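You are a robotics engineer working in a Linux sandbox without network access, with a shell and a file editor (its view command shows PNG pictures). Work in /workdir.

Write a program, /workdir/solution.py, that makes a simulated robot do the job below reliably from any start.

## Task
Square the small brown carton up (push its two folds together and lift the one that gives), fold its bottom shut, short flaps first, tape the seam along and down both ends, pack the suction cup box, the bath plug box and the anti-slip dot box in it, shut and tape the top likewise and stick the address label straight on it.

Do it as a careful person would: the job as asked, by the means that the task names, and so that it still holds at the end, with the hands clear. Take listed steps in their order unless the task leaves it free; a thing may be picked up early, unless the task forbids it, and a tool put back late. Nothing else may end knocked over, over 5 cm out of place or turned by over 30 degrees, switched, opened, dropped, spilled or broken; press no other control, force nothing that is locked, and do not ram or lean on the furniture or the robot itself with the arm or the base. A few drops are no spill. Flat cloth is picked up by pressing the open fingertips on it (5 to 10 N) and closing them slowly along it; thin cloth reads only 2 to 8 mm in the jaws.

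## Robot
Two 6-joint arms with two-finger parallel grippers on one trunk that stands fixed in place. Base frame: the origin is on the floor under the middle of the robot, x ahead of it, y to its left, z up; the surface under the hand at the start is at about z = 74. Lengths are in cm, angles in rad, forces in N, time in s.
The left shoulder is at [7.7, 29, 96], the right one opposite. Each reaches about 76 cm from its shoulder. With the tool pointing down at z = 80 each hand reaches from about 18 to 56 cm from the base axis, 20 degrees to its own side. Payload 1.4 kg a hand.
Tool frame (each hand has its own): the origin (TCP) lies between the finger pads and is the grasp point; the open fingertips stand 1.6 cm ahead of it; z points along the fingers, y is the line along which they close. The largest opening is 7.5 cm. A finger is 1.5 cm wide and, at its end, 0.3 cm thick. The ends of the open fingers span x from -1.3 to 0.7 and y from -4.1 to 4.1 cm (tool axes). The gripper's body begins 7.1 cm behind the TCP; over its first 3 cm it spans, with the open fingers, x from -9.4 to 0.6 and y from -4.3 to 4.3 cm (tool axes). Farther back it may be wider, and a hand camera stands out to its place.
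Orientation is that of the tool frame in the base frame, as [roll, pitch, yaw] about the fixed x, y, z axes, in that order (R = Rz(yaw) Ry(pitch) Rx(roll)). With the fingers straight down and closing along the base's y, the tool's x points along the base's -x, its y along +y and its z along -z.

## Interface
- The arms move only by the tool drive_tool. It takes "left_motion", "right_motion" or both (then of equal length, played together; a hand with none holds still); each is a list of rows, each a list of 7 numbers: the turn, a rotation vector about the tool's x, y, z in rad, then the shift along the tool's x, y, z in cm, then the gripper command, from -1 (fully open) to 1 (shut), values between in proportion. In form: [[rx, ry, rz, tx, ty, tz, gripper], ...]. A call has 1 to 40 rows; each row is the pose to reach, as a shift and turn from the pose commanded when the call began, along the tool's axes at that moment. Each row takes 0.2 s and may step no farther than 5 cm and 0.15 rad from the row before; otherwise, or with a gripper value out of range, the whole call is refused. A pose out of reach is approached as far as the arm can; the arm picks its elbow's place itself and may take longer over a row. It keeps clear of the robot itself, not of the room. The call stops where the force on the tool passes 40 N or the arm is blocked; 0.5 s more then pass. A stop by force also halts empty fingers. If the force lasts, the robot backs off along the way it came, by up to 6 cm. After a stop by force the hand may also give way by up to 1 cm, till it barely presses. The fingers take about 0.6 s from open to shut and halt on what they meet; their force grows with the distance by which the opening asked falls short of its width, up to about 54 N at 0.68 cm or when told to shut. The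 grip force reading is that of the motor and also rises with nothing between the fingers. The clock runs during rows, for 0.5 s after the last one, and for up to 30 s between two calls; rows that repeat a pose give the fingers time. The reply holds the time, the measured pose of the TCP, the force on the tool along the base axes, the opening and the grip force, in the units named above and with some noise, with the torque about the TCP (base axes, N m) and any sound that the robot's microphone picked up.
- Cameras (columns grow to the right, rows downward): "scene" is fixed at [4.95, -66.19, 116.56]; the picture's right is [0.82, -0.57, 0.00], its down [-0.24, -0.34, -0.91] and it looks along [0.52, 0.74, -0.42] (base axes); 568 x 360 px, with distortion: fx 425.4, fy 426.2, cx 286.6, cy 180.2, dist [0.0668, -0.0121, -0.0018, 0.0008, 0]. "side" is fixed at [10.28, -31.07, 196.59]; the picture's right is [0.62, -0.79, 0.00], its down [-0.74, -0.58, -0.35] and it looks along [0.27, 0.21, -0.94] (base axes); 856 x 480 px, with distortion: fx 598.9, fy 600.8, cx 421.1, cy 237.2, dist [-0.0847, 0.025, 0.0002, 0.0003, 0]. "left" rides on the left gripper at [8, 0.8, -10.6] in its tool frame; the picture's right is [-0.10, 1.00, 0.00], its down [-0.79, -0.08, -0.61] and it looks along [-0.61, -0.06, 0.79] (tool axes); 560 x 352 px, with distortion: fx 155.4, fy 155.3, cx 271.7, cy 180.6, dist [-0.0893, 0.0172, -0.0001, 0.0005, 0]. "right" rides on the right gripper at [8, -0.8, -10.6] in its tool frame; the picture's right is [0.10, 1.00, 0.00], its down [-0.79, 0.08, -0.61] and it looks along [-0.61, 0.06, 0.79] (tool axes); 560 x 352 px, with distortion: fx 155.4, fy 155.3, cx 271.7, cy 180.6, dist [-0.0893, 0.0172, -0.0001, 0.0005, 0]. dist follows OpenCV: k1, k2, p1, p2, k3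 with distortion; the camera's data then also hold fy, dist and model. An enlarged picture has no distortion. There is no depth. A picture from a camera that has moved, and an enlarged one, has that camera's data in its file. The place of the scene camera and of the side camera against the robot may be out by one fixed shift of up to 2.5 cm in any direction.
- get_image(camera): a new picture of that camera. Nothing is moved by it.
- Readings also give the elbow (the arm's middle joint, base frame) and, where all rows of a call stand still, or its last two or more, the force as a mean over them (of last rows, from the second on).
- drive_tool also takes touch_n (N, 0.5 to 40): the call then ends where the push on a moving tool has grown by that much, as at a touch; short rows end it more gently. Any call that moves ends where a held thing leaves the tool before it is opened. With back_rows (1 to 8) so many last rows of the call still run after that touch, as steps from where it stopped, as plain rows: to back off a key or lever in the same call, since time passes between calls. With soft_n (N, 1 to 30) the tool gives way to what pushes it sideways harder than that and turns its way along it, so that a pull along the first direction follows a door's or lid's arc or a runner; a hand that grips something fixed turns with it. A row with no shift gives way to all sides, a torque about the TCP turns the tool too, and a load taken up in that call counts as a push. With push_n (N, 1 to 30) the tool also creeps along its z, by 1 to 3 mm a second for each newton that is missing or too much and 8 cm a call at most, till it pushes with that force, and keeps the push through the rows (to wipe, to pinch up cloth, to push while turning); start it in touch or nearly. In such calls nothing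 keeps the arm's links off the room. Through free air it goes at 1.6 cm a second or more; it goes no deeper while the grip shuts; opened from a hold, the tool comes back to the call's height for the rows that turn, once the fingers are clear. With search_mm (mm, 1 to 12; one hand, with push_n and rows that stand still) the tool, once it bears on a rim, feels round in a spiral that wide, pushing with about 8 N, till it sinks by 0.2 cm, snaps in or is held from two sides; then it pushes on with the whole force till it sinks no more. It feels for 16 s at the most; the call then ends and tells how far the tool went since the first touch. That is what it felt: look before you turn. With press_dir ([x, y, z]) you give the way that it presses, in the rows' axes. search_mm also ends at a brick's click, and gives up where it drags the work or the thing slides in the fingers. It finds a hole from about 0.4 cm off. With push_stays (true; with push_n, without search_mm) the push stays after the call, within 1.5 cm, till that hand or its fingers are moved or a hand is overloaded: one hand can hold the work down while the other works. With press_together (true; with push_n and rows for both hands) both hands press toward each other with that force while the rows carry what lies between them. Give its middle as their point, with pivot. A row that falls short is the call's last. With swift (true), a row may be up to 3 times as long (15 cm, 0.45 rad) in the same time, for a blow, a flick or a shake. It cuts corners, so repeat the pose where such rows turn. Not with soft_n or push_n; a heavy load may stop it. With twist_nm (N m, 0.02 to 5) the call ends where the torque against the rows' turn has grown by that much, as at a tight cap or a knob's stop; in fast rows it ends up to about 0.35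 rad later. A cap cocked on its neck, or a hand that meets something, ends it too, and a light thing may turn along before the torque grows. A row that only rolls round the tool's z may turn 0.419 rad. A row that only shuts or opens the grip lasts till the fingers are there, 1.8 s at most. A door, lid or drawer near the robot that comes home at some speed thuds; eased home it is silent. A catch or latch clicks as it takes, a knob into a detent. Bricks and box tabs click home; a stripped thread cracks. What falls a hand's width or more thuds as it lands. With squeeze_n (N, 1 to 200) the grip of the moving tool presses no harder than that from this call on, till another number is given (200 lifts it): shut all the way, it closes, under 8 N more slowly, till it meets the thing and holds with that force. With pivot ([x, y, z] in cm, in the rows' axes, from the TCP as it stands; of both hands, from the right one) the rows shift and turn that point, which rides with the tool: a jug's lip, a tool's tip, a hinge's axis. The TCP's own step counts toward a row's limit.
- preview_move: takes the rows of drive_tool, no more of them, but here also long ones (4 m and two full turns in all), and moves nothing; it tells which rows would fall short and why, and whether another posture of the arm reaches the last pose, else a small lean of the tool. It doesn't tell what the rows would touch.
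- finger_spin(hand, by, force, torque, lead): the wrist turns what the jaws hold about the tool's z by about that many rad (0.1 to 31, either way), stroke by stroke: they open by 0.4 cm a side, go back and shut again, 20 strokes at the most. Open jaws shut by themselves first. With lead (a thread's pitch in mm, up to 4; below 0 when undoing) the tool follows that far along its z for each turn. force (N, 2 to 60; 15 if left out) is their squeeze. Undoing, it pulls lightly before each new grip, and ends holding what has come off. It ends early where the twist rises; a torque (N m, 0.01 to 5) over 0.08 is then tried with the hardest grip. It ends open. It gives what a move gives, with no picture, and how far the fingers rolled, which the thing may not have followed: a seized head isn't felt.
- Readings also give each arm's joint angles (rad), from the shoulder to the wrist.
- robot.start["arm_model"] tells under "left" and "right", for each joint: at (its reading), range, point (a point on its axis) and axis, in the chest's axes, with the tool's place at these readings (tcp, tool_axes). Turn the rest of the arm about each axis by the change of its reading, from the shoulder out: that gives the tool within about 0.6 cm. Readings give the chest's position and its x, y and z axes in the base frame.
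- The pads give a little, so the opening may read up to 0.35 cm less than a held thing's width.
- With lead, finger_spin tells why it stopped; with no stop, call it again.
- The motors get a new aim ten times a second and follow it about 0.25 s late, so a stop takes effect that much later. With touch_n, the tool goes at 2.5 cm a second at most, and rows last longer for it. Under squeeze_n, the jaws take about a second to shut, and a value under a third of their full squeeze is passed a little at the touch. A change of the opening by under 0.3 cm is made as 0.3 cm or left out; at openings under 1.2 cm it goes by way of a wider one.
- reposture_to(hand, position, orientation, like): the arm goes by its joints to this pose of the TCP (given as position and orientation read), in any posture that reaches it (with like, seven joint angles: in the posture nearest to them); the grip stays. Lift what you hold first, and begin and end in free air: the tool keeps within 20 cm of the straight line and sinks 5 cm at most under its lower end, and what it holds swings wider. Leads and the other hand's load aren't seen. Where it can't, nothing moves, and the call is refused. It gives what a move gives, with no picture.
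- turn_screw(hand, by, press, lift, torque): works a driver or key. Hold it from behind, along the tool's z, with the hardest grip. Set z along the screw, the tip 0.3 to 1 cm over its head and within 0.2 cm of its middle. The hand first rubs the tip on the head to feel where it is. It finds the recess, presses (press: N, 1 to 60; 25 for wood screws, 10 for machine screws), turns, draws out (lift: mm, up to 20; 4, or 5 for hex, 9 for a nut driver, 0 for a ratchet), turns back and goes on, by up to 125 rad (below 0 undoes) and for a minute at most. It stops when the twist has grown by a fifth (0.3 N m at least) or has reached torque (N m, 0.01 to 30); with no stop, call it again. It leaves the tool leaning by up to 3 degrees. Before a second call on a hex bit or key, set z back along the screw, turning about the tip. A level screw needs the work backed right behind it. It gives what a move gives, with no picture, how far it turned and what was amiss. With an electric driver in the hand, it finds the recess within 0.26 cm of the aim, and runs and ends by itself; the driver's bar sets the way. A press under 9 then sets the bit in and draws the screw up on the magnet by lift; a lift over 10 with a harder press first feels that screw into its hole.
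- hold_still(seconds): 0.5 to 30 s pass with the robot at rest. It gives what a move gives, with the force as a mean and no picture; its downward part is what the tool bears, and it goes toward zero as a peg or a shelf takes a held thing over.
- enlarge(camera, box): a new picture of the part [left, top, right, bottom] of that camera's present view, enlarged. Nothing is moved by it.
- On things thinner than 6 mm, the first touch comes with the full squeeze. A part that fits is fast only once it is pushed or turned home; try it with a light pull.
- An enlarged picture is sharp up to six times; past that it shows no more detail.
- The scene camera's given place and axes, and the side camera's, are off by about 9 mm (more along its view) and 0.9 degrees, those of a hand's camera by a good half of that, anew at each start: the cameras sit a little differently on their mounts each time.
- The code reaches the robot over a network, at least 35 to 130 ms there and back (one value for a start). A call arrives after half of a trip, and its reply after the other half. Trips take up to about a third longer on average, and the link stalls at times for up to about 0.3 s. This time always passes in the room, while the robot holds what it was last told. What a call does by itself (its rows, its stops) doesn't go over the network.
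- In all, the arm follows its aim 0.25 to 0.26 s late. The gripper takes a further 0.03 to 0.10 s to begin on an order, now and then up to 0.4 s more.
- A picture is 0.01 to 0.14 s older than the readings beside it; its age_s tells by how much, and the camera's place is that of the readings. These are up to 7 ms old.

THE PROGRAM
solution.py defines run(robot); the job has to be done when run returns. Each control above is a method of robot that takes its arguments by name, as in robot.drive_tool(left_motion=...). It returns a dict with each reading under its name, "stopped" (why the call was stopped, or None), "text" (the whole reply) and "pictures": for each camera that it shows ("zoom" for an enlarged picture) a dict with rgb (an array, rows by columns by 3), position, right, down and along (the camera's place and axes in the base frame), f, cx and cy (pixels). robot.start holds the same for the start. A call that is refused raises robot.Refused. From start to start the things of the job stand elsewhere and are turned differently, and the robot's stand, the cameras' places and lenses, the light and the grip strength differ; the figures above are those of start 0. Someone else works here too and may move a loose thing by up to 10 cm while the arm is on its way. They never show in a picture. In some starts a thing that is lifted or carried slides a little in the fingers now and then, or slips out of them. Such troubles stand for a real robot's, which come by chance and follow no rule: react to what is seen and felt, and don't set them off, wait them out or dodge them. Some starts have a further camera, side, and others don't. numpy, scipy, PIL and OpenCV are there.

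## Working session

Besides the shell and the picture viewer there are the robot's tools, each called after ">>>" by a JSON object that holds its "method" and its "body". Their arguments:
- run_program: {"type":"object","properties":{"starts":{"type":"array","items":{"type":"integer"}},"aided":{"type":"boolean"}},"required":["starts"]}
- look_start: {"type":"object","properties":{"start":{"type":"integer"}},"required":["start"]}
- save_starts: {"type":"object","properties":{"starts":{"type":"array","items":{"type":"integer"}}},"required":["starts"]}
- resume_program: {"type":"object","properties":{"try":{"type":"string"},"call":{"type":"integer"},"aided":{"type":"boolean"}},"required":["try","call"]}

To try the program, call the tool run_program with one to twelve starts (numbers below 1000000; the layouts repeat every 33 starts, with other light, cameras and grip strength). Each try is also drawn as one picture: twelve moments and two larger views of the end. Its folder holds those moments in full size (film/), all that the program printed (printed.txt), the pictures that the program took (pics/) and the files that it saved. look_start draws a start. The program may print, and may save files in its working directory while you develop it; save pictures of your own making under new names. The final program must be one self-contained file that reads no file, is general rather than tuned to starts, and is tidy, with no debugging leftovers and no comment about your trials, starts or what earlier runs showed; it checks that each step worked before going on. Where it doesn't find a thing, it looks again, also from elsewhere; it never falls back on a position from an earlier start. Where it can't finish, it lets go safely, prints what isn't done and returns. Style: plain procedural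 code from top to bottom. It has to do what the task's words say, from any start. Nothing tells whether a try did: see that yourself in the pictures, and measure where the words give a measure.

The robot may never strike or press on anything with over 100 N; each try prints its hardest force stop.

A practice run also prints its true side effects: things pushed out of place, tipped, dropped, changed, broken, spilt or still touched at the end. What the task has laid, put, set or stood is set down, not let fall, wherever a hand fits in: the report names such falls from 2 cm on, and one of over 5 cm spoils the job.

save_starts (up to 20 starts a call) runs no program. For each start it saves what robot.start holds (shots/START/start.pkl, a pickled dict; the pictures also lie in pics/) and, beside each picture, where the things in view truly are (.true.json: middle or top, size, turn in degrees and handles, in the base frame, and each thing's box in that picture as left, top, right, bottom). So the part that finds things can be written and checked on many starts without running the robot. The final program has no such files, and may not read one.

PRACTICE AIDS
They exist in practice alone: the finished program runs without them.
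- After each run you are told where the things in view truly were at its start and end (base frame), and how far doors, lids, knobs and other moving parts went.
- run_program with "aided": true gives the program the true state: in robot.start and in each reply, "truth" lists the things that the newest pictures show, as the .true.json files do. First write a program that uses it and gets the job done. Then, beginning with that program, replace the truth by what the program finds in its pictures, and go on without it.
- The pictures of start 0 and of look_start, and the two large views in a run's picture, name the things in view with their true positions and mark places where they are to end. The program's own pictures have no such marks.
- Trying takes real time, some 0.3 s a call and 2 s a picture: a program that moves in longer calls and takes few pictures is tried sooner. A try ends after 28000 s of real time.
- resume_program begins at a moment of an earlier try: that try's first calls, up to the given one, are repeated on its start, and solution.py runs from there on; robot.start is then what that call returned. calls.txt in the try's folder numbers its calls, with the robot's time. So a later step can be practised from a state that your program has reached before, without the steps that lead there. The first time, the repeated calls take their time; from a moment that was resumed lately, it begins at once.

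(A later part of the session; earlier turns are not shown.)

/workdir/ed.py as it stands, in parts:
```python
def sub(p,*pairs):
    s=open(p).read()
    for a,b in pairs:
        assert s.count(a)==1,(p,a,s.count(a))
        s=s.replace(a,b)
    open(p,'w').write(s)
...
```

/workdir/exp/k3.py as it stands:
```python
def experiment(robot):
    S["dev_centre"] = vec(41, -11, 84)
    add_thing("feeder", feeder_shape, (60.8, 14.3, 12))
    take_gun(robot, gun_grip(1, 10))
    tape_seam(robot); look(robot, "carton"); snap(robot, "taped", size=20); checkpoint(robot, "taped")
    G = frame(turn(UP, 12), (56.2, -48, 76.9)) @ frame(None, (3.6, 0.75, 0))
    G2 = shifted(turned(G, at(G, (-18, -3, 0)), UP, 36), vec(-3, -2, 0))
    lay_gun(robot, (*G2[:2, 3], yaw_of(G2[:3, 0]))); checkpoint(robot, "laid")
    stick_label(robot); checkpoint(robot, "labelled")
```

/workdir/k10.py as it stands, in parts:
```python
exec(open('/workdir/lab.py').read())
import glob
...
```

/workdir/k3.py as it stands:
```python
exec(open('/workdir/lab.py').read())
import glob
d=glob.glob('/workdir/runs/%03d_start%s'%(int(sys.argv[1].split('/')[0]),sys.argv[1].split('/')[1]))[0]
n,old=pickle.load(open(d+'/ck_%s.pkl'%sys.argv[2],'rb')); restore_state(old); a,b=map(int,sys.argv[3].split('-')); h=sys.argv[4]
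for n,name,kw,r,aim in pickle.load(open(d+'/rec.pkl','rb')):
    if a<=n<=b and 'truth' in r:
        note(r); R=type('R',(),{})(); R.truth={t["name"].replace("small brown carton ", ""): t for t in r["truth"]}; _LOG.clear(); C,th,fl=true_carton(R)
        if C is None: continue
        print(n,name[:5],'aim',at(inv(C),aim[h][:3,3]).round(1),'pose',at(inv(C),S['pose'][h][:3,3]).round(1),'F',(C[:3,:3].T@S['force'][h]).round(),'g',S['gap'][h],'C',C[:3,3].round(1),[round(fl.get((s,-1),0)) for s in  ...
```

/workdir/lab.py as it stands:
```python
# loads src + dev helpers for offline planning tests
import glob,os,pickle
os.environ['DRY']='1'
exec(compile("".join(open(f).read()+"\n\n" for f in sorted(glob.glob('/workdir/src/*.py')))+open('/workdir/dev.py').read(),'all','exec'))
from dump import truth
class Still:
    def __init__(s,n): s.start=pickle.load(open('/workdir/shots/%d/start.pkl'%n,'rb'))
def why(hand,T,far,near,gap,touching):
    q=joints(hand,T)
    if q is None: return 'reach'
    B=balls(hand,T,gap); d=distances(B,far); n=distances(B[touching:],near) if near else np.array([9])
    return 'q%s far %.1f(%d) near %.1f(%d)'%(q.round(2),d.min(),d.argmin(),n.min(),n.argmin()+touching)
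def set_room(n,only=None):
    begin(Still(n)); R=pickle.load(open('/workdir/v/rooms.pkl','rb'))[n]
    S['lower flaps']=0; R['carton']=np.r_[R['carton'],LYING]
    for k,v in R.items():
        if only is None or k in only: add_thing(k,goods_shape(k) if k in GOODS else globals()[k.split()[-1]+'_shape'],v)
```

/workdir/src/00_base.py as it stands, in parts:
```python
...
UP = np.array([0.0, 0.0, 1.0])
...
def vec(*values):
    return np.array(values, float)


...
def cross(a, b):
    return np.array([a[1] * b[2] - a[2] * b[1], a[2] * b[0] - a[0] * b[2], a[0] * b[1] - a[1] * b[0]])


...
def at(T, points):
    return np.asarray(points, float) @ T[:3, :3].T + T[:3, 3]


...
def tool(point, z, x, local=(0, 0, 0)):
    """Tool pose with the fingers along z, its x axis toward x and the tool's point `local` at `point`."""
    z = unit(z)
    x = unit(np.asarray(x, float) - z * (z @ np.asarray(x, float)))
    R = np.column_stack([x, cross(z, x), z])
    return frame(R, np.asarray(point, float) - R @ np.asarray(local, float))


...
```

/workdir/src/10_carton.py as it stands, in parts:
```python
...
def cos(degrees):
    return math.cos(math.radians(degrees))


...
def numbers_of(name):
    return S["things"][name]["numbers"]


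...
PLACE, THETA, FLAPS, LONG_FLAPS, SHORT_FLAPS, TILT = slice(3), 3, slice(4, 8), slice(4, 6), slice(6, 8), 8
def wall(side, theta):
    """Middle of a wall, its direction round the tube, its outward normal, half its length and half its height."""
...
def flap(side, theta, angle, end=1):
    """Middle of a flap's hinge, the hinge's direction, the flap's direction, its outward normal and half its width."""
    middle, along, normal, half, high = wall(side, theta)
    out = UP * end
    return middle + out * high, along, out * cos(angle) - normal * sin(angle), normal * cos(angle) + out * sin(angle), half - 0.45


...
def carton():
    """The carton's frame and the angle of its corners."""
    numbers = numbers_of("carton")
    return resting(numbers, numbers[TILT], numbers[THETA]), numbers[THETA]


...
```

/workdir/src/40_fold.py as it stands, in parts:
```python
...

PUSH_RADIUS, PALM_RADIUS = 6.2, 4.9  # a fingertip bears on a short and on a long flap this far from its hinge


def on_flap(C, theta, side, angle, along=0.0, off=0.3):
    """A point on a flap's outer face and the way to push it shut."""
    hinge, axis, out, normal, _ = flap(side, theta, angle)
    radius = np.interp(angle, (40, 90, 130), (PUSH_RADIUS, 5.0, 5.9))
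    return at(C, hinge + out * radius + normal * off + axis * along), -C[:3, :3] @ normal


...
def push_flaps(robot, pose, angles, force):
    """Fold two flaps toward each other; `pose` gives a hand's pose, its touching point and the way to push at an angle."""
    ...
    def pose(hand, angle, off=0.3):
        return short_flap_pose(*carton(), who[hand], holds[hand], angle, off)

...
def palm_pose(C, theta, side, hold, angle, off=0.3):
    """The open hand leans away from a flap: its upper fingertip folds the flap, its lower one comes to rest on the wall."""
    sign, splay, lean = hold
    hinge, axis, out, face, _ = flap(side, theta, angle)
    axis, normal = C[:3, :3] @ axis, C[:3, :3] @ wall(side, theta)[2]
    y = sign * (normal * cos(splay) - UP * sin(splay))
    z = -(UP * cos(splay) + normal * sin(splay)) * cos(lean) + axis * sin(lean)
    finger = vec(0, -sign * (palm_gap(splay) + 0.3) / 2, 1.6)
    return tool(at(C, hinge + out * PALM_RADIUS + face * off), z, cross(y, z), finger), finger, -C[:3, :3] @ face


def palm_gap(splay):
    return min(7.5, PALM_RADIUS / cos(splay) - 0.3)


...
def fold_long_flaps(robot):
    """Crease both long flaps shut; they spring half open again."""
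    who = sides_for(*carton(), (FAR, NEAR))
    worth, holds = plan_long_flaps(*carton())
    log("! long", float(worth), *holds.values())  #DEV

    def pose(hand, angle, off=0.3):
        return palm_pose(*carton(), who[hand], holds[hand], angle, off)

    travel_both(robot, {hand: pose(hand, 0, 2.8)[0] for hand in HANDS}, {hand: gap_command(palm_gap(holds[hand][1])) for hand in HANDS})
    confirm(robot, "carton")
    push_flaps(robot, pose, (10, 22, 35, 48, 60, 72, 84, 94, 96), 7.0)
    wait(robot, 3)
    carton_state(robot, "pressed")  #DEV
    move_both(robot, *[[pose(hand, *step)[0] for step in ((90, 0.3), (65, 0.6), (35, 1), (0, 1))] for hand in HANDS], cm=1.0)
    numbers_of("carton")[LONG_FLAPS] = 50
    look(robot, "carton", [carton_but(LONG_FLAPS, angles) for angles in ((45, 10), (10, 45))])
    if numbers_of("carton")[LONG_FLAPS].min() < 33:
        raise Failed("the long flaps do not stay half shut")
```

```bash
cd /workdir && cat ed.py && cat > /tmp/e.py <<'E'
import sys; sys.path.insert(0,'/workdir')
from ed import *
p='/workdir/src/40_fold.py'
sub(p,
('''PUSH_RADIUS, PALM_RADIUS = 6.2, 4.9  # a fingertip bears on a short and on a long flap this far from its hinge

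''',''),
('np.interp(angle, (40, 90, 130), (PUSH_RADIUS, 5.0, 5.9))','np.interp(angle, (40, 90, 130), (6.2, 5.0, 5.9))'),
('''    hinge, axis, out, face, _ = flap(side, theta, angle)
    axis, normal = C[:3, :3] @ axis, C[:3, :3] @ wall(side, theta)[2]
''','''    point, way = on_flap(C, theta, side, angle, 0, off)
    axis, normal = (C[:3, :3] @ v for v in wall(side, theta)[1:3])
'''),
('tool(at(C, hinge + out * PALM_RADIUS + face * off), z, cross(y, z), finger), finger, -C[:3, :3] @ face','tool(point, z, cross(y, z), finger), finger, way'),
('PALM_RADIUS / cos(splay)','4.9 / cos(splay)'),
('''    """Crease both long flaps shut; they spring half open again."""
''','''    """Crease both long flaps shut; they spring half open again. A hand whose flap is creased already backs the carton up."""
'''),
('''        return palm_pose(*carton(), who[hand], holds[hand], angle, off)

''','''        return palm_pose(*carton(), who[hand], holds[hand], angle, off)

    def pushing(hand, angle):
        T, finger, way = pose(hand, angle)
        return (T, finger, way) if numbers_of("carton")[FLAPS][who[hand]] < 33 else (pose(hand, 92)[0], finger, way * vec(1, 1, 0) - UP)

'''),
('push_flaps(robot, pose, (10, 22, 35, 48, 60, 72, 84, 94, 96), 7.0)','push_flaps(robot, pushing, (10, 22, 35, 48, 60, 72, 84, 94, 96), 7.0)'),
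)
E
python /tmp/e.py; head -8 src/40_fold.py; grep -vE "flap [0-9]+:" runs/068_start135/log.txt | cut -c1-190 | sed -n '1,200p'
```

```text
def sub(p,*pairs):
    s=open(p).read()
    for a,b in pairs:
        assert s.count(a)==1,(p,a,s.count(a))
        s=s.replace(a,b)
    open(p,'w').write(s)
def redef(p,name,text):
    """replace a top-level function"""
    import re
    s=open(p).read(); m=re.search(r'^def %s\(.*?(?=^\S|\Z)'%name,s,re.S|re.M); assert m,(p,name)
    tail=s[m.end():]
    open(p,'w').write((s[:m.start()]+(text.strip('\n')+'\n\n\n' if text else '')+tail).rstrip('\n')+'\n')
# ---------------------------------------------------------------- folding the flaps


def on_flap(C, theta, side, angle, along=0.0, off=0.3):
    """A point on a flap's outer face and the way to push it shut."""
    hinge, axis, out, normal, _ = flap(side, theta, angle)
    radius = np.interp(angle, (40, 90, 130), (6.2, 5.0, 5.9))
    return at(C, hinge + out * radius + normal * off + axis * along), -C[:3, :3] @ normal
! ==== 0 find the things t0 ck s0 call 0
#23 see carton [ 50.9 -15.6] [ -2.   2.   0.  -0.  -0.   0. -90.] err [-0.3  0. ] [0 0 0 0 0 0] s95 n1670 d0.26
#23 see gun [ 52.8 -48.6] [8.] err [-0.4  0.3] [-1] s87 n789 d0.31
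#23 see feeder [64.4 13. ] [-2.] err [-0.2 -0. ] [-1] s74 n956 d0.27
#23 see suction [35.8  9.6] [148.] err [-0.1  0.1] [0] s87 n328 d0.27
#23 see bath pl [50.6 10.2] [11.] err [-0.2 -0. ] [-1] s72 n302 d0.27
#23 see anti-sl [37.9 26.4] [142.] err [-0.  0.] [0] s88 n297 d0.29
! ==== 1 square the carton up t40 ck s1 call 23
! places 10 [42. -8. 46.] 2.0 [ 40. -10.  46.] 2.0
! squaring place [ 51. -16.  -2.] [ 51. -16.  -2.] 1.20
! lifting 1.50 {'left': (-1, 15), 'right': (-1, 5)}
! shift bath plug box left spare 2.0 bonus -0.2 [51. 10. 11.] [53. 26.  0.]
#31 see bath pl [49.2 16.7] [11.] err [-0.1  0. ] [0] s57 n53 d0.20
!! FAILED square the carton up the bath plug box was moved
#39 see carton [ 50.9 -15.6] [ -2.   2.   1.  -1.  -1.  -0. -90.] err [-0.3  0.1] [ 0  0  1 -1 -1  0] s98 n463 d0.07 [93, 94, 62, 48, 29, 32, 94]
! places 10 [42. -8. 46.] 2.0 [ 40. -10.  46.] 2.0
! squaring place [ 51. -16.  -2.] [ 51. -16.  -2.] 1.20
! lifting 1.50 {'left': (-1, 15), 'right': (-1, 5)}
  push (12, 10) span 36.26 wall 2 |   0   0   0  -0 | [ 51.3 -14.   75.2] yaw -2 tip 90
  push (18, 25) span 35.01 wall 13 |   0   0   0  -0 | [ 51.7 -13.7  76. ] yaw -1 tip 90
  push (36, 10) span 35.05 wall 31 |   0   0   0  -0 | [ 51.4 -12.9  78.2] yaw -2 tip 90
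  push (100, 5) span 23.85 wall 101 |   0   0   0  -0 | [51.7 -5.2 81.9] yaw -1 tip 90
  push (45, -3) span 37.47 wall 48 |   0   0   0  -0 | [ 51.5 -11.6  79.9] yaw -2 tip 90
#56 see carton [ 51.2 -11.5] [ -2.  47.  -0.  -1.   0.   2. -90.] err [-0.2  0. ] [ 0 -1  0 -1  0  2] s85 n275 d0.07 [79, 28]
! bend 1.50 (-1, 20) (-1, 15)
  hook 102 wall 107 |  -0   0   0  -0 | [51.9 -4.  81.5] yaw -1 tip 90
  hook 142 wall 135 |  -0   4   2  -1 | LOW   ?   1  11  -0 [51.6 -2.6 80. ] yaw -5 tip 94
#68 see carton [51.1 -7.4] [ -5.  90.  -0.   0.   5.   1. -90.] err [-0.2  0.1] [0 0 0 0 3 2] s86 n353 d0.08 [80, 57]
! ==== 2 fold the short bottom flaps t169 ck s2 call 68
! places 20 [42. -8. 46.] 4.0 [ 40. -10.  46.] 4.0
! pinch 5.3 left [0, 0, -30, 1] 15 [42. -6. 40.]
! shift suction cup box left spare 2.0 bonus -0.8 [ 35.  10. 149.] [ 35.  14. 210.]
#76 t189 gripped L p[35.6  9.6 77. ] e[ 0.1 -0.   0.1] a0.1 F[-1  0  0] g5.1
#93 t213 pinched L p[40.7 -6.5 91.8] e[ 0.2 -0.2  0.7] a1.7 F[-1  1 -2] g0.2
#94 t220 set L p[48.2 -1.  97.7] e[ 0.1  0.2 -0.2] a0.3 F[ 7 -5  3] g0.2
   wall 87 |   1   1   1  -1 | [42.1 -6.  86.6] yaw 40 tip 0
#100 see carton [42.1 -5.8] [39. 88.  3.  0.  1.  1. -0.] err [-0.   0.2] [-1  1  2 -1  0  2] s89 n325 d0.09 [83, 28]
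#104 see carton [42.1 -5.8] [40. 87.  3.  0.  1.  1. -0.] err [-0.   0.2] [-1  0  2 -1  0  2] s91 n273 d0.09 [84, 31]
! short 1.09 (-3.5, -1, 12, 0, 0) (-3.5, -1, 12, 20, 5)
  pinched wall 87 |  -2  -2 163 165 | [42.1 -5.8 86.6] yaw 41 tip 0
#120 t262  L p[32.3  0.4 88.4] e[ 0.3 -0.5  0.9] a1.7 F[0 0 2] g1.6 R p[ 46.  -16.   88.2] e[-0.   0.2  0.4] a0.4 F[2 0 2] g1.6
#126 see carton [42.1 -5.7] [ 41.  87.   1.  -3. 102.  99.  -0.] err [-0.   0.2] [ 0  0  2 -1 -1 -5] s83 n256 d0.08 [76, 67, 71, 73]
! ==== 3 fold the long bottom flaps t265 ck s3 call 126
! long 1.14 (1, 50, -50) (-1, 50, 0)
  pressed wall 87 |  91  91 102 102 | [42.8 -5.6 86.6] yaw 40 tip 0
#147 see carton [42.4 -5.7] [ 40.  88.  53.  51. 104.  95.  -0.] err [-0.1  0.1] [ 0  0  1 -1  2 -7] s85 n248 d0.07 [78, 70, 64]
! ==== 4 tape the bottom t301 ck s4 call 147
! shift gun right spare 1.8 bonus -0.2 [ 53. -49.   7.] [ 51 -48  30]
#155 t321 gripped R p[ 44.9 -52.7  76.5] e[ 0.1 -0.   0.1] a0.2 F[-2  2  1] g2.2
#172 t343 gripped R p[ 45.2 -54.2  76.3] e[-0.1  0.1 -0.1] a0.2 F[ 0 -1  4] g2.2
! straddle (8, 30, 1) 1.20
#182 see carton [42.3 -5.5] [ 40.  87.  93.  93. 103.  99.  -0.] err [-0.2  0.2] [0 0 3 3 6 1] s82 n157 d0.08 [72, 60, 61]
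#186 see in hand [ 0.1 -0.9] [0.7 0.2 0.  0. ] s63 n110 d2.65 ck ready0 call 186
#187 roll [-13.5  -5.    0.    0.    0. ] -> [-13.4   0.1  -5.2] 0 gun [-0.   0.3 -0.1] box [0. 0.]
   #188 drive_tool heard: rip
#188 roll [-12.5  -4.8   0.    7.    0. ] -> [-11.9   0.5  -5. ] 1 gun [-0.5  0.4  0. ] box [0. 0.]
   #189 drive_tool heard: rip
#189 roll [-12.5  -1.5   0.    3.    0. ] -> [-12.3   0.3  -1.7] 1 gun [-0.2  0.4 -0.1] box [0. 0.]
#190 roll [-12.5  -0.3   0.    2.5   0. ] -> [-12.3   0.4  -0.7] 1 gun [-0.1  0.4 -0.1] box [0. 0.]
#191 roll [-12.5  -0.3   0.    2.5   1. ] -> [-12.2  -0.1   0.3] 1 gun [-0.2  0.4 -0.1] box [0. 0.]
   #192 drive_tool heard: rip
#192 roll [-12.5  -0.3   0.    2.5   2. ] -> [-10.9  -0.6   1.4] 2 gun [-0.1  0.3 -0.1] box [0. 0.]
   #193 drive_tool heard: rip, rip
#193 roll [-3.   1.2  0.   2.  -7. ] -> [-1.4  0.2  1.2] 2 gun [-0.1  0.2  0.1] box [0. 0.]
   #197 drive_tool heard: rip
   #198 drive_tool heard: rip, rip, rip
#198 roll [  8.    1.2 -48.    0.   -7. ] -> [7.3 0.4 1.1] -49 gun [ 0.1  0.3 -0.3] box [0. 0.]
   #199 drive_tool heard: rip
#199 roll [ 11.5   1.2 -48.    0.   -4. ] -> [10.9  0.3  1.2] -49 gun [ 0.2  0.3 -0.5] box [0. 0.]
#200 roll [ 12.    1.2 -48.    0.   -4. ] -> [11.1  0.5  1.2] -49 gun [ 0.1  0.2 -0.5] box [0. 0.]
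   #201 drive_tool the left forearm leant on something, up to 5 N
#201 roll [ 12.    1.2 -48.    1.   -4. ] -> [11.2  0.4  1.2] -49 gun [ 0.1  0.3 -0.5] box [0. 0.]
   #202 drive_tool the left forearm leant on something, up to 5 N
#202 roll [ 12.    1.2 -48.    2.   -4. ] -> [11.3  0.4  1.2] -49 gun [ 0.   0.4 -0.5] box [0. 0.]
   #203 drive_tool the left forearm leant on something, up to 5 N
#203 roll [ 12.    1.2 -48.    3.   -4. ] -> [11.3  0.4  1.2] -49 gun [-0.   0.4 -0.5] box [0. 0.]
   #204 drive_tool the left forearm leant on something, up to 6 N
#204 roll [ 12.    1.2 -48.    4.   -4. ] -> [11.4  0.4  1.2] -49 gun [-0.1  0.4 -0.5] box [0. 0.]
   #205 drive_tool the left forearm leant on something, up to 6 N
#205 roll [ 12.    1.2 -48.    5.   -4. ] -> [11.5  0.4  1.2] -49 gun [-0.   0.3 -0.6] box [0. 0.]
   #206 drive_tool the left forearm leant on something, up to 14 N
#206 roll [ 12.    1.2 -48.    6.   -4. ] -> [13.2  0.3  0.4] -45 gun [-0.   0.3 -0.6] box [ 0.  -0.3]
   #207 drive_tool the left forearm leant on something, up to 10 N
   #208 drive_tool the left upper arm leant on something, up to 4 N | heard: rip
#208 roll [ 12.5  -2.  -48.   -6.   -1. ] -> [11.7  0.4 -2. ] -49 gun [ 0.6  0.3 -0.5] box [-0.4 -0.6]
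   #209 drive_tool heard: rip
#209 roll [ 12.5  -5.  -48.   -6.    0. ] -> [11.8  0.3 -4.5] -49 gun [ 0.5  0.2 -0.5] box [-0.4 -0.6]
#210 roll [ 12.5  -5.  -48.   -6.   -2. ] -> [11.9  0.6 -5.5] -49 gun [ 0.4  0.3 -0.5] box [-0.4 -0.6]
#212 roll [ 13.  -5. -48.   0.   0.] -> [13.2 -0.1 -4.7] -48 gun [ 0.   0.2 -0.7] box [-0.4 -0.6]
#213 roll [ 19.5  -5.  -18.    0.    0. ] -> [19.3  0.2 -4.9] -18 gun [ 0.1  0.3 -0.6] box [-0.4 -0.6]
   #215 drive_tool heard: snap
#215 roll [ 19.5   6.  -10.    0.    0. ] -> [19.6  0.1  6. ] -10 gun [ 0.6  0.3 -0.6] box [-0.4 -0.4]
#222 see carton [42.9 -5.6] [ 44.  88.  91.  93. 104.  98.  -0.] err [-0.2  0.1] [0 0 1 3 8 1] s82 n181 d0.09 [74, 63, 60, 69]
  shows tape [1. 1. 0.]
! ==== 5 turn the carton over t425 ck s5 call 222
! places 30 [ 42. -10.  52.] 5.2 [44. -8. 52.] 5.2
! topple 1.3 (1, (60, 60), (20, 42)) (-1, (0, 60), (0, 60)) [40. -6. 60.]
#222 see bath pl [49.  20.9] [0.] err [-0.1 -0. ] [0] s100 n24 d0.30
#224 see bath pl [49.  20.9] [0.] err [-0.1  0. ] [0] s79 n42 d0.20
! shift bath plug box left spare 2.0 bonus -0.2 [49. 21.  0.] [53. 26.  0.]
#228 see bath pl [49.1 21. ] [-1.] err [0.  0.1] [-1] s88 n24 d0.23
#235 t457 gripped L p[49.5 21.  76.7] e[ 0.4 -0.   0.1] a0.7 F[-2  1  1] g5.4
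#243 see bath pl [52.7 26.2] [1.] err [-0.2  0. ] [0] s83 n24 d0.22
  guide 0.00 wall 93 |   0   1   1   ? | LOW  90  90  96  97 [42.8 -5.9 86.7] yaw 44 tip 180
  guide 0.50 wall 93 |   0   0   1   ? | LOW  90  90  96  97 [39.7 -5.9 87.9] yaw 61 tip 174
  guide 1.00 wall 93 |   0   2   1   ? | LOW  90  90  95  97 [39.7 -6.  88.5] yaw 61 tip 138
#260 see carton [40.9 -3.5] [ 67.  92.   0.   0.   2.   1. -90.] err [-0.1  0.2] [ 0 -1  0 -1  0  0] s90 n286 d0.08 [83, 47]
! ==== 6 pack the suction cup box t492 ck s6 call 260
! places 30 [ 42. -10.  52.] 5.2 [44. -8. 52.] 5.2
! pinch 6.4 right [0, -3.5, -15, 1] 15 [ 42. -12.  46.]
#267 t512 pinched R p[ 40.2 -14.6  91.6] e[0.3 0.1 0.6] a1.2 F[ 0  1 -1] g0.2
#268 t516 set R p[50.  -8.7 90.6] e[0.2 0.  0.4] a0.7 F[5 3 3] g0.2
   wall 93 |   1   1   1  -0 | [ 42.3 -12.1  79.3] yaw 46 tip 0
#274 see carton [ 42.3 -11.9] [46. 92.  0.  1.  4.  1. -0.] err [-0.1  0.3] [-1  0 -1  0  3  1] s82 n244 d0.10 [75, 42]
#279 see carton [ 42.2 -12. ] [45. 93. -0.  2.  2.  1.  0.] err [-0.2  0.1] [-1  1 -1  1  1  0] s90 n261 d0.10 [83, 51]
! shift suction cup box left spare 2.0 bonus 0.0 [  35.   14. -147.] [ 38.  11. 150.]
#287 t538 gripped L p[34.2 14.4 77.1] e[-0.3  0.1 -0.3] a0.6 F[0 0 1] g5.1
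#307 t563 gripped R p[37.6 11.3 76.7] e[-0.1 -0.1 -0.5] a0.5 F[2 4 0] g5.1
#313 see in hand [-0.   0.9] [ 0.   0.5  0.  -0.4] s79 n33 d1.75
  lowered [-0.25 -0.14 -0.11]
  boxes suct [ 3.3 -0.1 -1.7] 0
#325 see suction [ 48.3 -11.1] [120.] err [ 2.6 -1.8] [-16] s9 n34 d0.51
  boxes suct [ 3.9 -0.5 -2.3] 2
! ==== 7 pack the bath plug box t582 ck s7 call 327
! shift bath plug box left spare 2.0 bonus -0.2 [53. 26.  1.] [35. 17.  0.]
#337 t596 gripped L p[52.9 26.3 76.9] e[ 0.1 -0.1  0.2] a0.4 F[-2  0  0] g5.4
#352 see bath pl [34.7 17.4] [-7.] err [-0.1  0.3] [-7] s61 n69 d0.17
#357 t620 gripped R p[31.8 18.  76.6] e[0.1 0.2 0.3] a1.0 F[0 0 1] g5.6
#363 see in hand [ 0. -1.] [-0.  -0.1 -0.  -0. ] s61 n33 d3.32
   #366 drive_tool the right forearm leant on something, up to 12 N
  lowered [1.54 1.28 2.06]
  boxes suct [ 4.4 -0.3 -2.6] 5 bath [-0.9 -7.2  0.2] 1
   #367 drive_tool the right forearm leant on something, up to 12 N
#371 see in hand [0.  1.3] [-0.1  0.3 -0.  -0.5] s62 n32 d2.99
  lowered [-0.29  0.08  0.04]
  boxes suct [ 4.7 -0.4 -2.7] 2 bath [-2.1 -7.  -2.4] 4
#382 see bath pl [35.8 -8.7] [-118.] err [-10.3   6.7] [-79] s24 n17 d1.17
  boxes suct [ 4.9 -0.5 -2.7] -0 bath [-2.  -7.1 -3. ] 4
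! ==== 8 pack the anti-slip dot box t651 ck s8 call 384
#384 see carton [ 42.2 -11.5] [46. 93. -2.  5.  2. -7. -0.] err [-0.1 -2.4] [-1  0  1  4  0 -7] s15 n249 d0.16
   wall 93 |  -3   1   ?  -0 | [24.8 -1.8 96.9] yaw -270 tip 28
!! posture is off 0.88
#386 see carton [ 42.2 -11.6] [46. 93. -2.  2.  1. -7. -0.] s11 n362 d0.15
   wall 93 |  -3   1   ?  -0 | [24.8 -1.8 96.9] yaw -270 tip 28
!! posture is off -0.37
#388 see carton [ 60.7 -14.2] [ 87.  93.   2.  -0.   3.   1. -90.] s15 n348 d0.17 [11, 10, 7, 8, 8, 10, 8, 9, 6, 14]
   #389 drive_tool heard: thud
#390 see carton [32.8 -8.9] [19. 93. -1.  4.  0.  2. -0.] err [-0.3 -0.1] [-1  0  0  3  1  2] s14 n436 d0.17 [13, 14, 12, 12, 11, 12, 9, 9, 8, 13]
#392 see carton [33.8 -8.8] [21. 92.  3. -4. -4.  5. -0.] err [0.7 0. ] [ 1  0  4 -4 -3  5] s22 n527 d0.15 [21, 21, 11, 12, 11, 9, 12, 7, 19, 22]
!! FAILED pack the anti-slip dot box the carton is not to be seen
#402 see carton [32.9 -8.5] [20. 93.  1.  1.  1. -0. -0.] err [-0.3  0.3] [-1  1  2  0  2  0] s89 n347 d0.08 [84, 76, 76, 73, 66, 58, 56, 48, 45, 41]
! places 30 [ 42. -10.  52.] 5.2 [44. -8. 52.] 5.2
! pinch 7.2 right [0, 0, 0, -1] 0 [ 42. -10.  52.]
#409 t795 pinched R p[39.9 -5.5 90. ] e[-0.1 -0.  -0.1] a0.5 F[-2 -2  2] g0.2
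#410 t800 set R p[46.4 -3.9 90.1] e[-0.1 -0.2 -0.3] a0.8 F[4 2 0] g0.2
   wall 92 |  -0   1  -1  -0 | [ 42.  -10.6  79.2] yaw 52 tip 0
#416 see carton [ 41.9 -10. ] [51. 93.  1. -2. -0.  0. -0.] err [-0.1  0.6] [-1  1  1 -3  1  0] s85 n226 d0.11 [78, 73]
#421 see carton [ 41.9 -10.3] [51. 93.  2.  0. -1.  1. -0.] err [-0.2  0.3] [-1  1  3  0  0  1] s93 n267 d0.10 [86, 86]
! shift anti-slip dot box left spare 1.8 bonus 0.0 [ 38.  26. 141.] [ 35.  14. 150.]
#430 t821 gripped L p[38.3 26.3 76.4] e[ 0.3 -0.1  0.1] a0.4 F[-2  0  1] g4.4
   #431 drive_tool stopped in row 3 (left hand): the held thing left the tool; the commanded pose is now the measured one
!! FAILED pack the anti-slip dot box the anti-slip dot box slipped from the fingers
#440 see carton [ 41.8 -10.4] [51. 93.  2.  0. -1.  1. -0.] err [-0.2  0.2] [0 0 2 0 0 1] s97 n287 d0.09 [90, 90, 80, 75, 73, 56, 62, 47, 52, 52]
! shift anti-slip dot box left spare 1.8 bonus 0.0 [ 38.  27. 142.] [ 35.  14. 150.]
#449 t867 gripped L p[37.9 26.6 76.5] e[-0.1  0.   0. ] a0.4 F[-1  0  0] g4.4
#469 t893 gripped R p[31.  17.3 76.4] e[-0.8  0.   0.3] a1.4 F[2 2 4] g4.4
#475 see in hand [-0.  -1.2] [ 0.   0.2  0.  -0.1] s63 n30 d1.85
  lowered [-0.8  -0.15 -0.66]
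  boxes suct [ 3.7 -0.8 -2.8] -0 bath [-2.5 -6.6 -3.1] -4 anti [-3.1  4.2 -3.1] -1
#487 see anti-sl [33.7 -8.4] [-39.] err [-2.9  2. ] [-1] s25 n28 d0.54
  boxes suct [ 3.8 -0.8 -2.7] -1 bath [-2.5 -6.6 -3. ] -4 anti [-2.8  3.9 -3.2] -1
! ==== 9 fold the short top flaps t916 ck s9 call 489
! short 1.36 (-3.5, -1, 0, 0, 0) (-3.5, -1, 0, 10, 0)
  pinched wall 92 |   ?   1 150 137 | [ 41.2 -10.4  79.2] yaw 53 tip 0
#505 t944  L p[31.3 -6.9 81.7] e[ 0.6 -0.8  0.7] a2.2 F[ 1 -1  2] g2.5 R p[ 46.  -19.   81.2] e[-1.   0.3  0.1] a2.0 F[2 0 4] g4.2
#511 see carton [ 41.1 -10.1] [52. 92.  1. -1. 89. 81. -0.] err [-0.1  0.3] [ 0  0  3 -2  1  0] s88 n269 d0.09 [81, 84, 84, 81]
! ==== 10 fold the long top flaps t948 ck s10 call 511
! long 0.70 (1, 30, -20) (-1, 45, 0)
  pressed wall 91 |  90   6  90  90 | [43.  -8.  79.2] yaw 53 tip 0
#533 see carton [42.7 -8.2] [52. 92. 53.  6. 88. 84. -0.] err [-0.2  0.3] [ 0  1  1 -1 -1 -3] s92 n261 d0.09 [64, 85, 63]
!! FAILED fold the long top flaps the long flaps do not stay half shut
#541 see carton [42.6 -8.3] [52. 92. 55.  7. 89. 87. -0.] err [-0.3  0.2] [0 1 2 0 1 0] s95 n263 d0.09 [88, 67, 70, 71, 71, 53, 88, 62, 62, 30]
! long 0.50 (1, 30, -30) (-1, 40, 0)
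  pressed wall 91 |  67   6  88  88 | [45.6 -6.4 79.2] yaw 47 tip 0
#565 see carton [45.  -6.4] [46. 91. 53.  5. 87. 87. -0.] err [-0.1  0.3] [ 0  1  1 -2 -1  1] s95 n209 d0.09 [60, 86, 59]
!! FAILED fold the long top flaps the long flaps do not stay half shut
#573 see carton [44.7 -6.6] [46. 91. 52.  7. 88. 88. -0.] err [-0.3  0.1] [0 1 0 1 0 1] s91 n287 d0.08 [85, 72, 72, 74, 72, 55, 86, 68, 64, 32]
! long -0.18 (1, 30, -40) (-1, 40, 0)
  pressed wall 90 |  90   7  90  90 | [48.1 -4.7 79.2] yaw 42 tip 0
#594 see carton [46.2 -5. ] [44. 91. 54.  5. 89. 87. -0.] err [-0.1  0.3] [ 0  1  1 -2  1  0] s92 n228 d0.09 [67, 84, 63]
!! FAILED fold the long top flaps the long flaps do not stay half shut
#602 see carton [46.  -5.1] [43. 92. 53.  6. 87. 88. -0.] err [-0.2  0.1] [ 0  1  0  0 -1  2] s95 n285 d0.09 [88, 67, 66, 68, 68, 61, 88, 77, 67, 38]
! long -0.14 (1, 30, -40) (-1, 40, 10)
  pressed wall 90 |  90   7  90  90 | [48.9 -3.4 79.2] yaw 40 tip 0
#624 see carton [47.5 -3.6] [42. 92. 54.  5. 89. 88. -0.] err [-0.1  0.3] [ 0  1  1 -2  0  1] s96 n192 d0.09 [63, 87, 60]
!! FAILED fold the long top flaps the long flaps do not stay half shut
#632 see carton [47.3 -3.9] [42. 92. 54.  7. 88. 87. -0.] err [-0.3  0. ] [0 1 1 1 0 0] s90 n283 d0.09 [84, 65, 69, 70, 73, 63, 84, 75, 65, 42]
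LEFT ['fold the long top flaps']
real time 2589 s, calls 632, sim 1179 s
```

```bash
cd /workdir && python k3.py 68/135 s7 360-390 right | cut -c1-200; ls runs/068_start135/*.jpg; cat m.py
```

```text
360 get_i aim [ 0.1 -1.7 17.1] pose [-0.5  0.1 16.7] F [-0. -0. -1.] g 5.9 C [ 42.6 -11.7  79.2] [0, 90, 0, 92] suct [ 3.9 -0.5 -2.3] bath [ 0.2 -4.6 16.3]
361 get_i aim [ 0.1 -1.7 17.1] pose [-0.5  0.1 16.7] F [-0. -0. -1.] g 5.9 C [ 42.6 -11.7  79.2] [0, 90, 0, 92] suct [ 3.9 -0.5 -2.3] bath [ 0.2 -4.6 16.3]
362 get_i aim [ 0.1 -1.7 17.1] pose [-0.5  0.1 16.7] F [-0. -0. -1.] g 5.9 C [ 42.6 -11.7  79.2] [0, 90, 0, 92] suct [ 3.9 -0.5 -2.3] bath [ 0.2 -4.6 16.3]
363 get_i aim [ 0.1 -1.7 17.1] pose [-0.5  0.1 16.7] F [-0. -0. -1.] g 5.9 C [ 42.6 -11.7  79.2] [90, 90, 0, 92] suct [ 3.9 -0.5 -2.3] bath [ 0.2 -4.6 16.3]
364 drive aim [ 0.2 -1.7 17.1] pose [-2.2 -3.8  2.4] F [-0.  0.  1.] g 5.58 C [ 42.4 -11.9  79.2] [90, 90, 93, 92] suct [ 3.9 -0.4 -2.3] bath [-2.2 -7.1  2.1]
365 drive aim [-2.  -3.9  2.6] pose [-2.2 -3.8  2.4] F [ 1. -1.  0.] g 5.58 C [ 42.4 -11.9  79.2] [90, 90, 93, 92] suct [ 3.9 -0.4 -2.4] bath [-2.2 -7.1  2.1]
366 drive aim [-2.9 -3.3  2.2] pose [-0.9 -3.6  0.1] F [-3.  0.  4.] g 5.47 C [ 43.2 -11.7  79.5] [90, 90, 92, 91] suct [ 4.4 -0.3 -2.6] bath [-0.9 -7.2  0.2]
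367 drive aim [-2.8 -2.8 -2.6] pose [ 0.1 -1.3 16.8] F [ 2.  1. -2.] g 5.51 C [ 42.9 -12.1  79.2] [90, 90, 0, 91] suct [ 4.5 -0.3 -2.5] bath [ 0.  -4.6 16.3]
368 get_i aim [ 0.  -1.4 17.1] pose [ 0.1 -1.3 16.8] F [ 2.  1. -2.] g 5.51 C [ 42.9 -12.1  79.2] [90, 90, 0, 91] suct [ 4.5 -0.3 -2.5] bath [ 0.  -4.6 16.3]
369 get_i aim [ 0.  -1.4 17.1] pose [ 0.1 -1.3 16.8] F [ 2.  1. -2.] g 5.51 C [ 42.9 -12.1  79.2] [90, 90, 0, 91] suct [ 4.5 -0.3 -2.5] bath [ 0.  -4.6 16.3]
370 get_i aim [ 0.  -1.4 17.1] pose [ 0.1 -1.3 16.8] F [ 2.  1. -2.] g 5.51 C [ 42.9 -12.1  79.2] [90, 90, 0, 91] suct [ 4.5 -0.3 -2.5] bath [ 0.  -4.6 16.3]
371 get_i aim [ 0.  -1.4 17.1] pose [ 0.1 -1.3 16.8] F [ 2.  1. -2.] g 5.51 C [ 42.9 -12.1  79.2] [90, 90, 0, 91] suct [ 4.5 -0.3 -2.5] bath [ 0.  -4.6 16.3]
372 drive aim [ 0.1 -1.3 17.1] pose [-2.2 -3.5  1.8] F [2. 1. 0.] g 5.51 C [ 42.9 -12.1  79.2] [90, 90, 92, 91] suct [ 4.4 -0.3 -2.5] bath [-2.2 -6.9  1.3]
373 drive aim [-2.  -3.8  2. ] pose [-2.2 -3.5  1.7] F [0. 0. 0.] g 5.51 C [ 42.8 -12.1  79.2] [90, 90, 91, 91] suct [ 4.4 -0.3 -2.5] bath [-2.2 -6.9  1.3]
374 drive aim [-2.  -3.8  2. ] pose [-2.1 -3.5 -2.2] F [ 1. -1.  5.] g 5.47 C [ 42.8 -12.1  79.2] [90, 90, 90, 90] suct [ 4.7 -0.4 -2.7] bath [-2.1 -7.  -2.4]
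375 drive aim [-2.6 -3.2 -3.2] pose [-2.  -3.8 -1.8] F [-2.  1. -1.] g 5.51 C [ 42.9 -12.1  79.2] [90, 90, 90, 90] suct [ 4.7 -0.4 -2.7] bath [-2.1 -7.2 -2.3]
376 drive aim [-2.2 -3.8 -2.3] pose [-1.8 -3.9 -1.7] F [-1. -0. -2.] g 6.01 C [ 43.  -12.   79.3] [90, 90, 90, 90] suct [ 4.9 -0.5 -2.8] bath [-2.  -7.2 -3. ]
377 drive aim [-1.2 -4.  -5. ] pose [-1.9 -4.  -1.6] F [-1. -0. -3.] g 6.01 C [ 42.3 -12.4  82. ] [90, 90, 90, 90] suct [ 4.9 -0.5 -2.7] bath [-2.  -7.2 -3. ]
378 drive aim [ -3.7  -6.6 -15.2] pose [-1.9 -3.9 -1.5] F [ 1.  0. -4.] g 6.01 C [42.3 -9.1 96.4] [90, 90, 90, 90] suct [ 4.9 -0.5 -2.7] bath [-2.  -7.2 -3. ]
379 get_i aim [-1.6 -4.1 -0.6] pose [-1.8 -3.9 -1.5] F [ 1.  0. -4.] g 6.01 C [42.3 -9.1 96.4] [90, 90, 90, 90] suct [ 5.  -0.5 -2.7] bath [-2.  -7.1 -2.9]
380 get_i aim [-1.6 -4.1 -0.6] pose [-1.8 -3.9 -1.5] F [ 1.  0. -4.] g 6.01 C [42.3 -9.1 96.4] [90, 90, 90, 90] suct [ 4.9 -0.5 -2.7] bath [-2.  -7.1 -3. ]
381 get_i aim [-1.6 -4.1 -0.6] pose [-1.8 -3.9 -1.5] F [ 1.  0. -4.] g 6.01 C [42.3 -9.1 96.4] [90, 90, 90, 90] suct [ 4.9 -0.5 -2.7] bath [-2.  -7.1 -3. ]
382 get_i aim [-1.6 -4.1 -0.6] pose [-1.8 -3.9 -1.5] F [ 1.  0. -4.] g 6.01 C [42.3 -9.1 96.4] [90, 90, 90, 90] suct [ 4.9 -0.5 -2.7] bath [-2.  -7.1 -3. ]
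383 get_i aim [-1.6 -4.1 -0.6] pose [-1.8 -3.9 -1.5] F [ 1.  0. -4.] g 6.01 C [42.3 -9.1 96.4] [90, 90, 90, 90] suct [ 4.9 -0.5 -2.7] bath [-2.  -7.1 -3. ]
384 get_i aim [-1.6 -4.1 -0.6] pose [-1.8 -3.9 -1.5] F [ 1.  0. -4.] g 6.01 C [42.3 -9.1 96.4] [90, 90, 90, 90] suct [ 4.9 -0.5 -2.7] bath [-2.  -7.1 -3. ]
385 drive aim [ -7.9 -18.3 -10.5] pose [-1.9 -4.3 -1.3] F [ 1. -0. -3.] g 6.05 C [24.8 -1.8 96.8] [90, 90, 90, 90] suct [ 4.9 -0.5 -2.7] bath [-1.7 -6.9 -3. ]
386 get_i aim [-2.  -4.9 -0.5] pose [-1.9 -4.3 -1.3] F [ 1. -0. -3.] g 6.05 C [24.8 -1.8 96.9] [90, 90, 90, 90] suct [ 5.  -0.5 -2.7] bath [-1.8 -6.9 -3. ]
387 drive aim [-2.  -4.9 -0.5] pose [-1.9 -4.3 -1.3] F [ 3.  0. -2.] g 6.05 C [24.8 -1.8 96.9] [90, 90, 90, 90] suct [ 5.  -0.5 -2.7] bath [-1.8 -6.9 -3. ]
388 get_i aim [-2.  -4.9 -0.5] pose [-1.9 -4.3 -1.3] F [ 3.  0. -2.] g 6.05 C [24.8 -1.8 96.9] [90, 90, 90, 90] suct [ 5.  -0.5 -2.7] bath [-1.8 -6.9 -3. ]
389 drive aim [-1.8  5.9 19.3] pose [-3.  -8.  22.7] F [2. 0. 2.] g 6.19 C [33.1 -8.8 79.2] [90, 0, 90, 90] suct [ 3.7 -0.8 -2.7] bath [-2.6 -6.6 -3. ]
390 get_i aim [-2.9 -8.  22.7] pose [-3.  -8.  22.7] F [2. 0. 2.] g 6.19 C [33.1 -8.8 79.2] [90, 0, 90, 90] suct [ 3.7 -0.8 -2.7] bath [-2.6 -6.6 -3. ]
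runs/068_start135/s194_top_scene.jpg
runs/068_start135/s211_down_scene.jpg
runs/068_start135/s326_in_left.jpg
runs/068_start135/s327_in_right.jpg
runs/068_start135/s383_in_left.jpg
runs/068_start135/s384_in_right.jpg
runs/068_start135/s488_in_left.jpg
runs/068_start135/s489_in_right.jpg
#!/usr/bin/env python3
# usage: m.py [RUNNO|-] [glob] [cols] [width] -> prints log, montage of snaps in v/m.jpg
import sys,glob,cv2,numpy as np,os
a=sys.argv[1:]+[None]*4
runs=sorted(glob.glob('/workdir/runs/*'),key=lambda d:int(os.path.basename(d).split('_')[0]))
d=runs[-1] if a[0] in (None,'-') else glob.glob('/workdir/runs/%03d_start%s'%(int(a[0].split('/')[0]),(a[0].split('/')+['*'])[1]))[0]
pats=(a[1] or '*').split(',')
fs=sorted({f for p in pats for f in glob.glob(f'{d}/s[0-9]*{p}*.jpg')}); cols=int(a[2] or 3); w=int(a[3] or 520); h=w*5//8
print(d,len(fs),'pictures')
if a[1] is None and os.path.exists(d+'/log.txt'): print(__import__('re').sub(r'\[ ','[',__import__('re').sub(' +',' ',open(d+'/log.txt').read())))
ims=[]
for f in fs:
    im=cv2.resize(cv2.imread(f),(w,h),interpolation=cv2.INTER_AREA); cv2.putText(im,os.path.basename(f)[1:-4],(4,14),0,.5,(0,255,255),1); ims.append(im)
if ims:
    while len(ims)%cols: ims.append(np.zeros_like(ims[0]))
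    cv2.imwrite('/workdir/v/m.jpg',np.vstack([np.hstack(ims[i:i+cols]) for i in range(0,len(ims),cols)]),[cv2.IMWRITE_JPEG_QUALITY,90])
```

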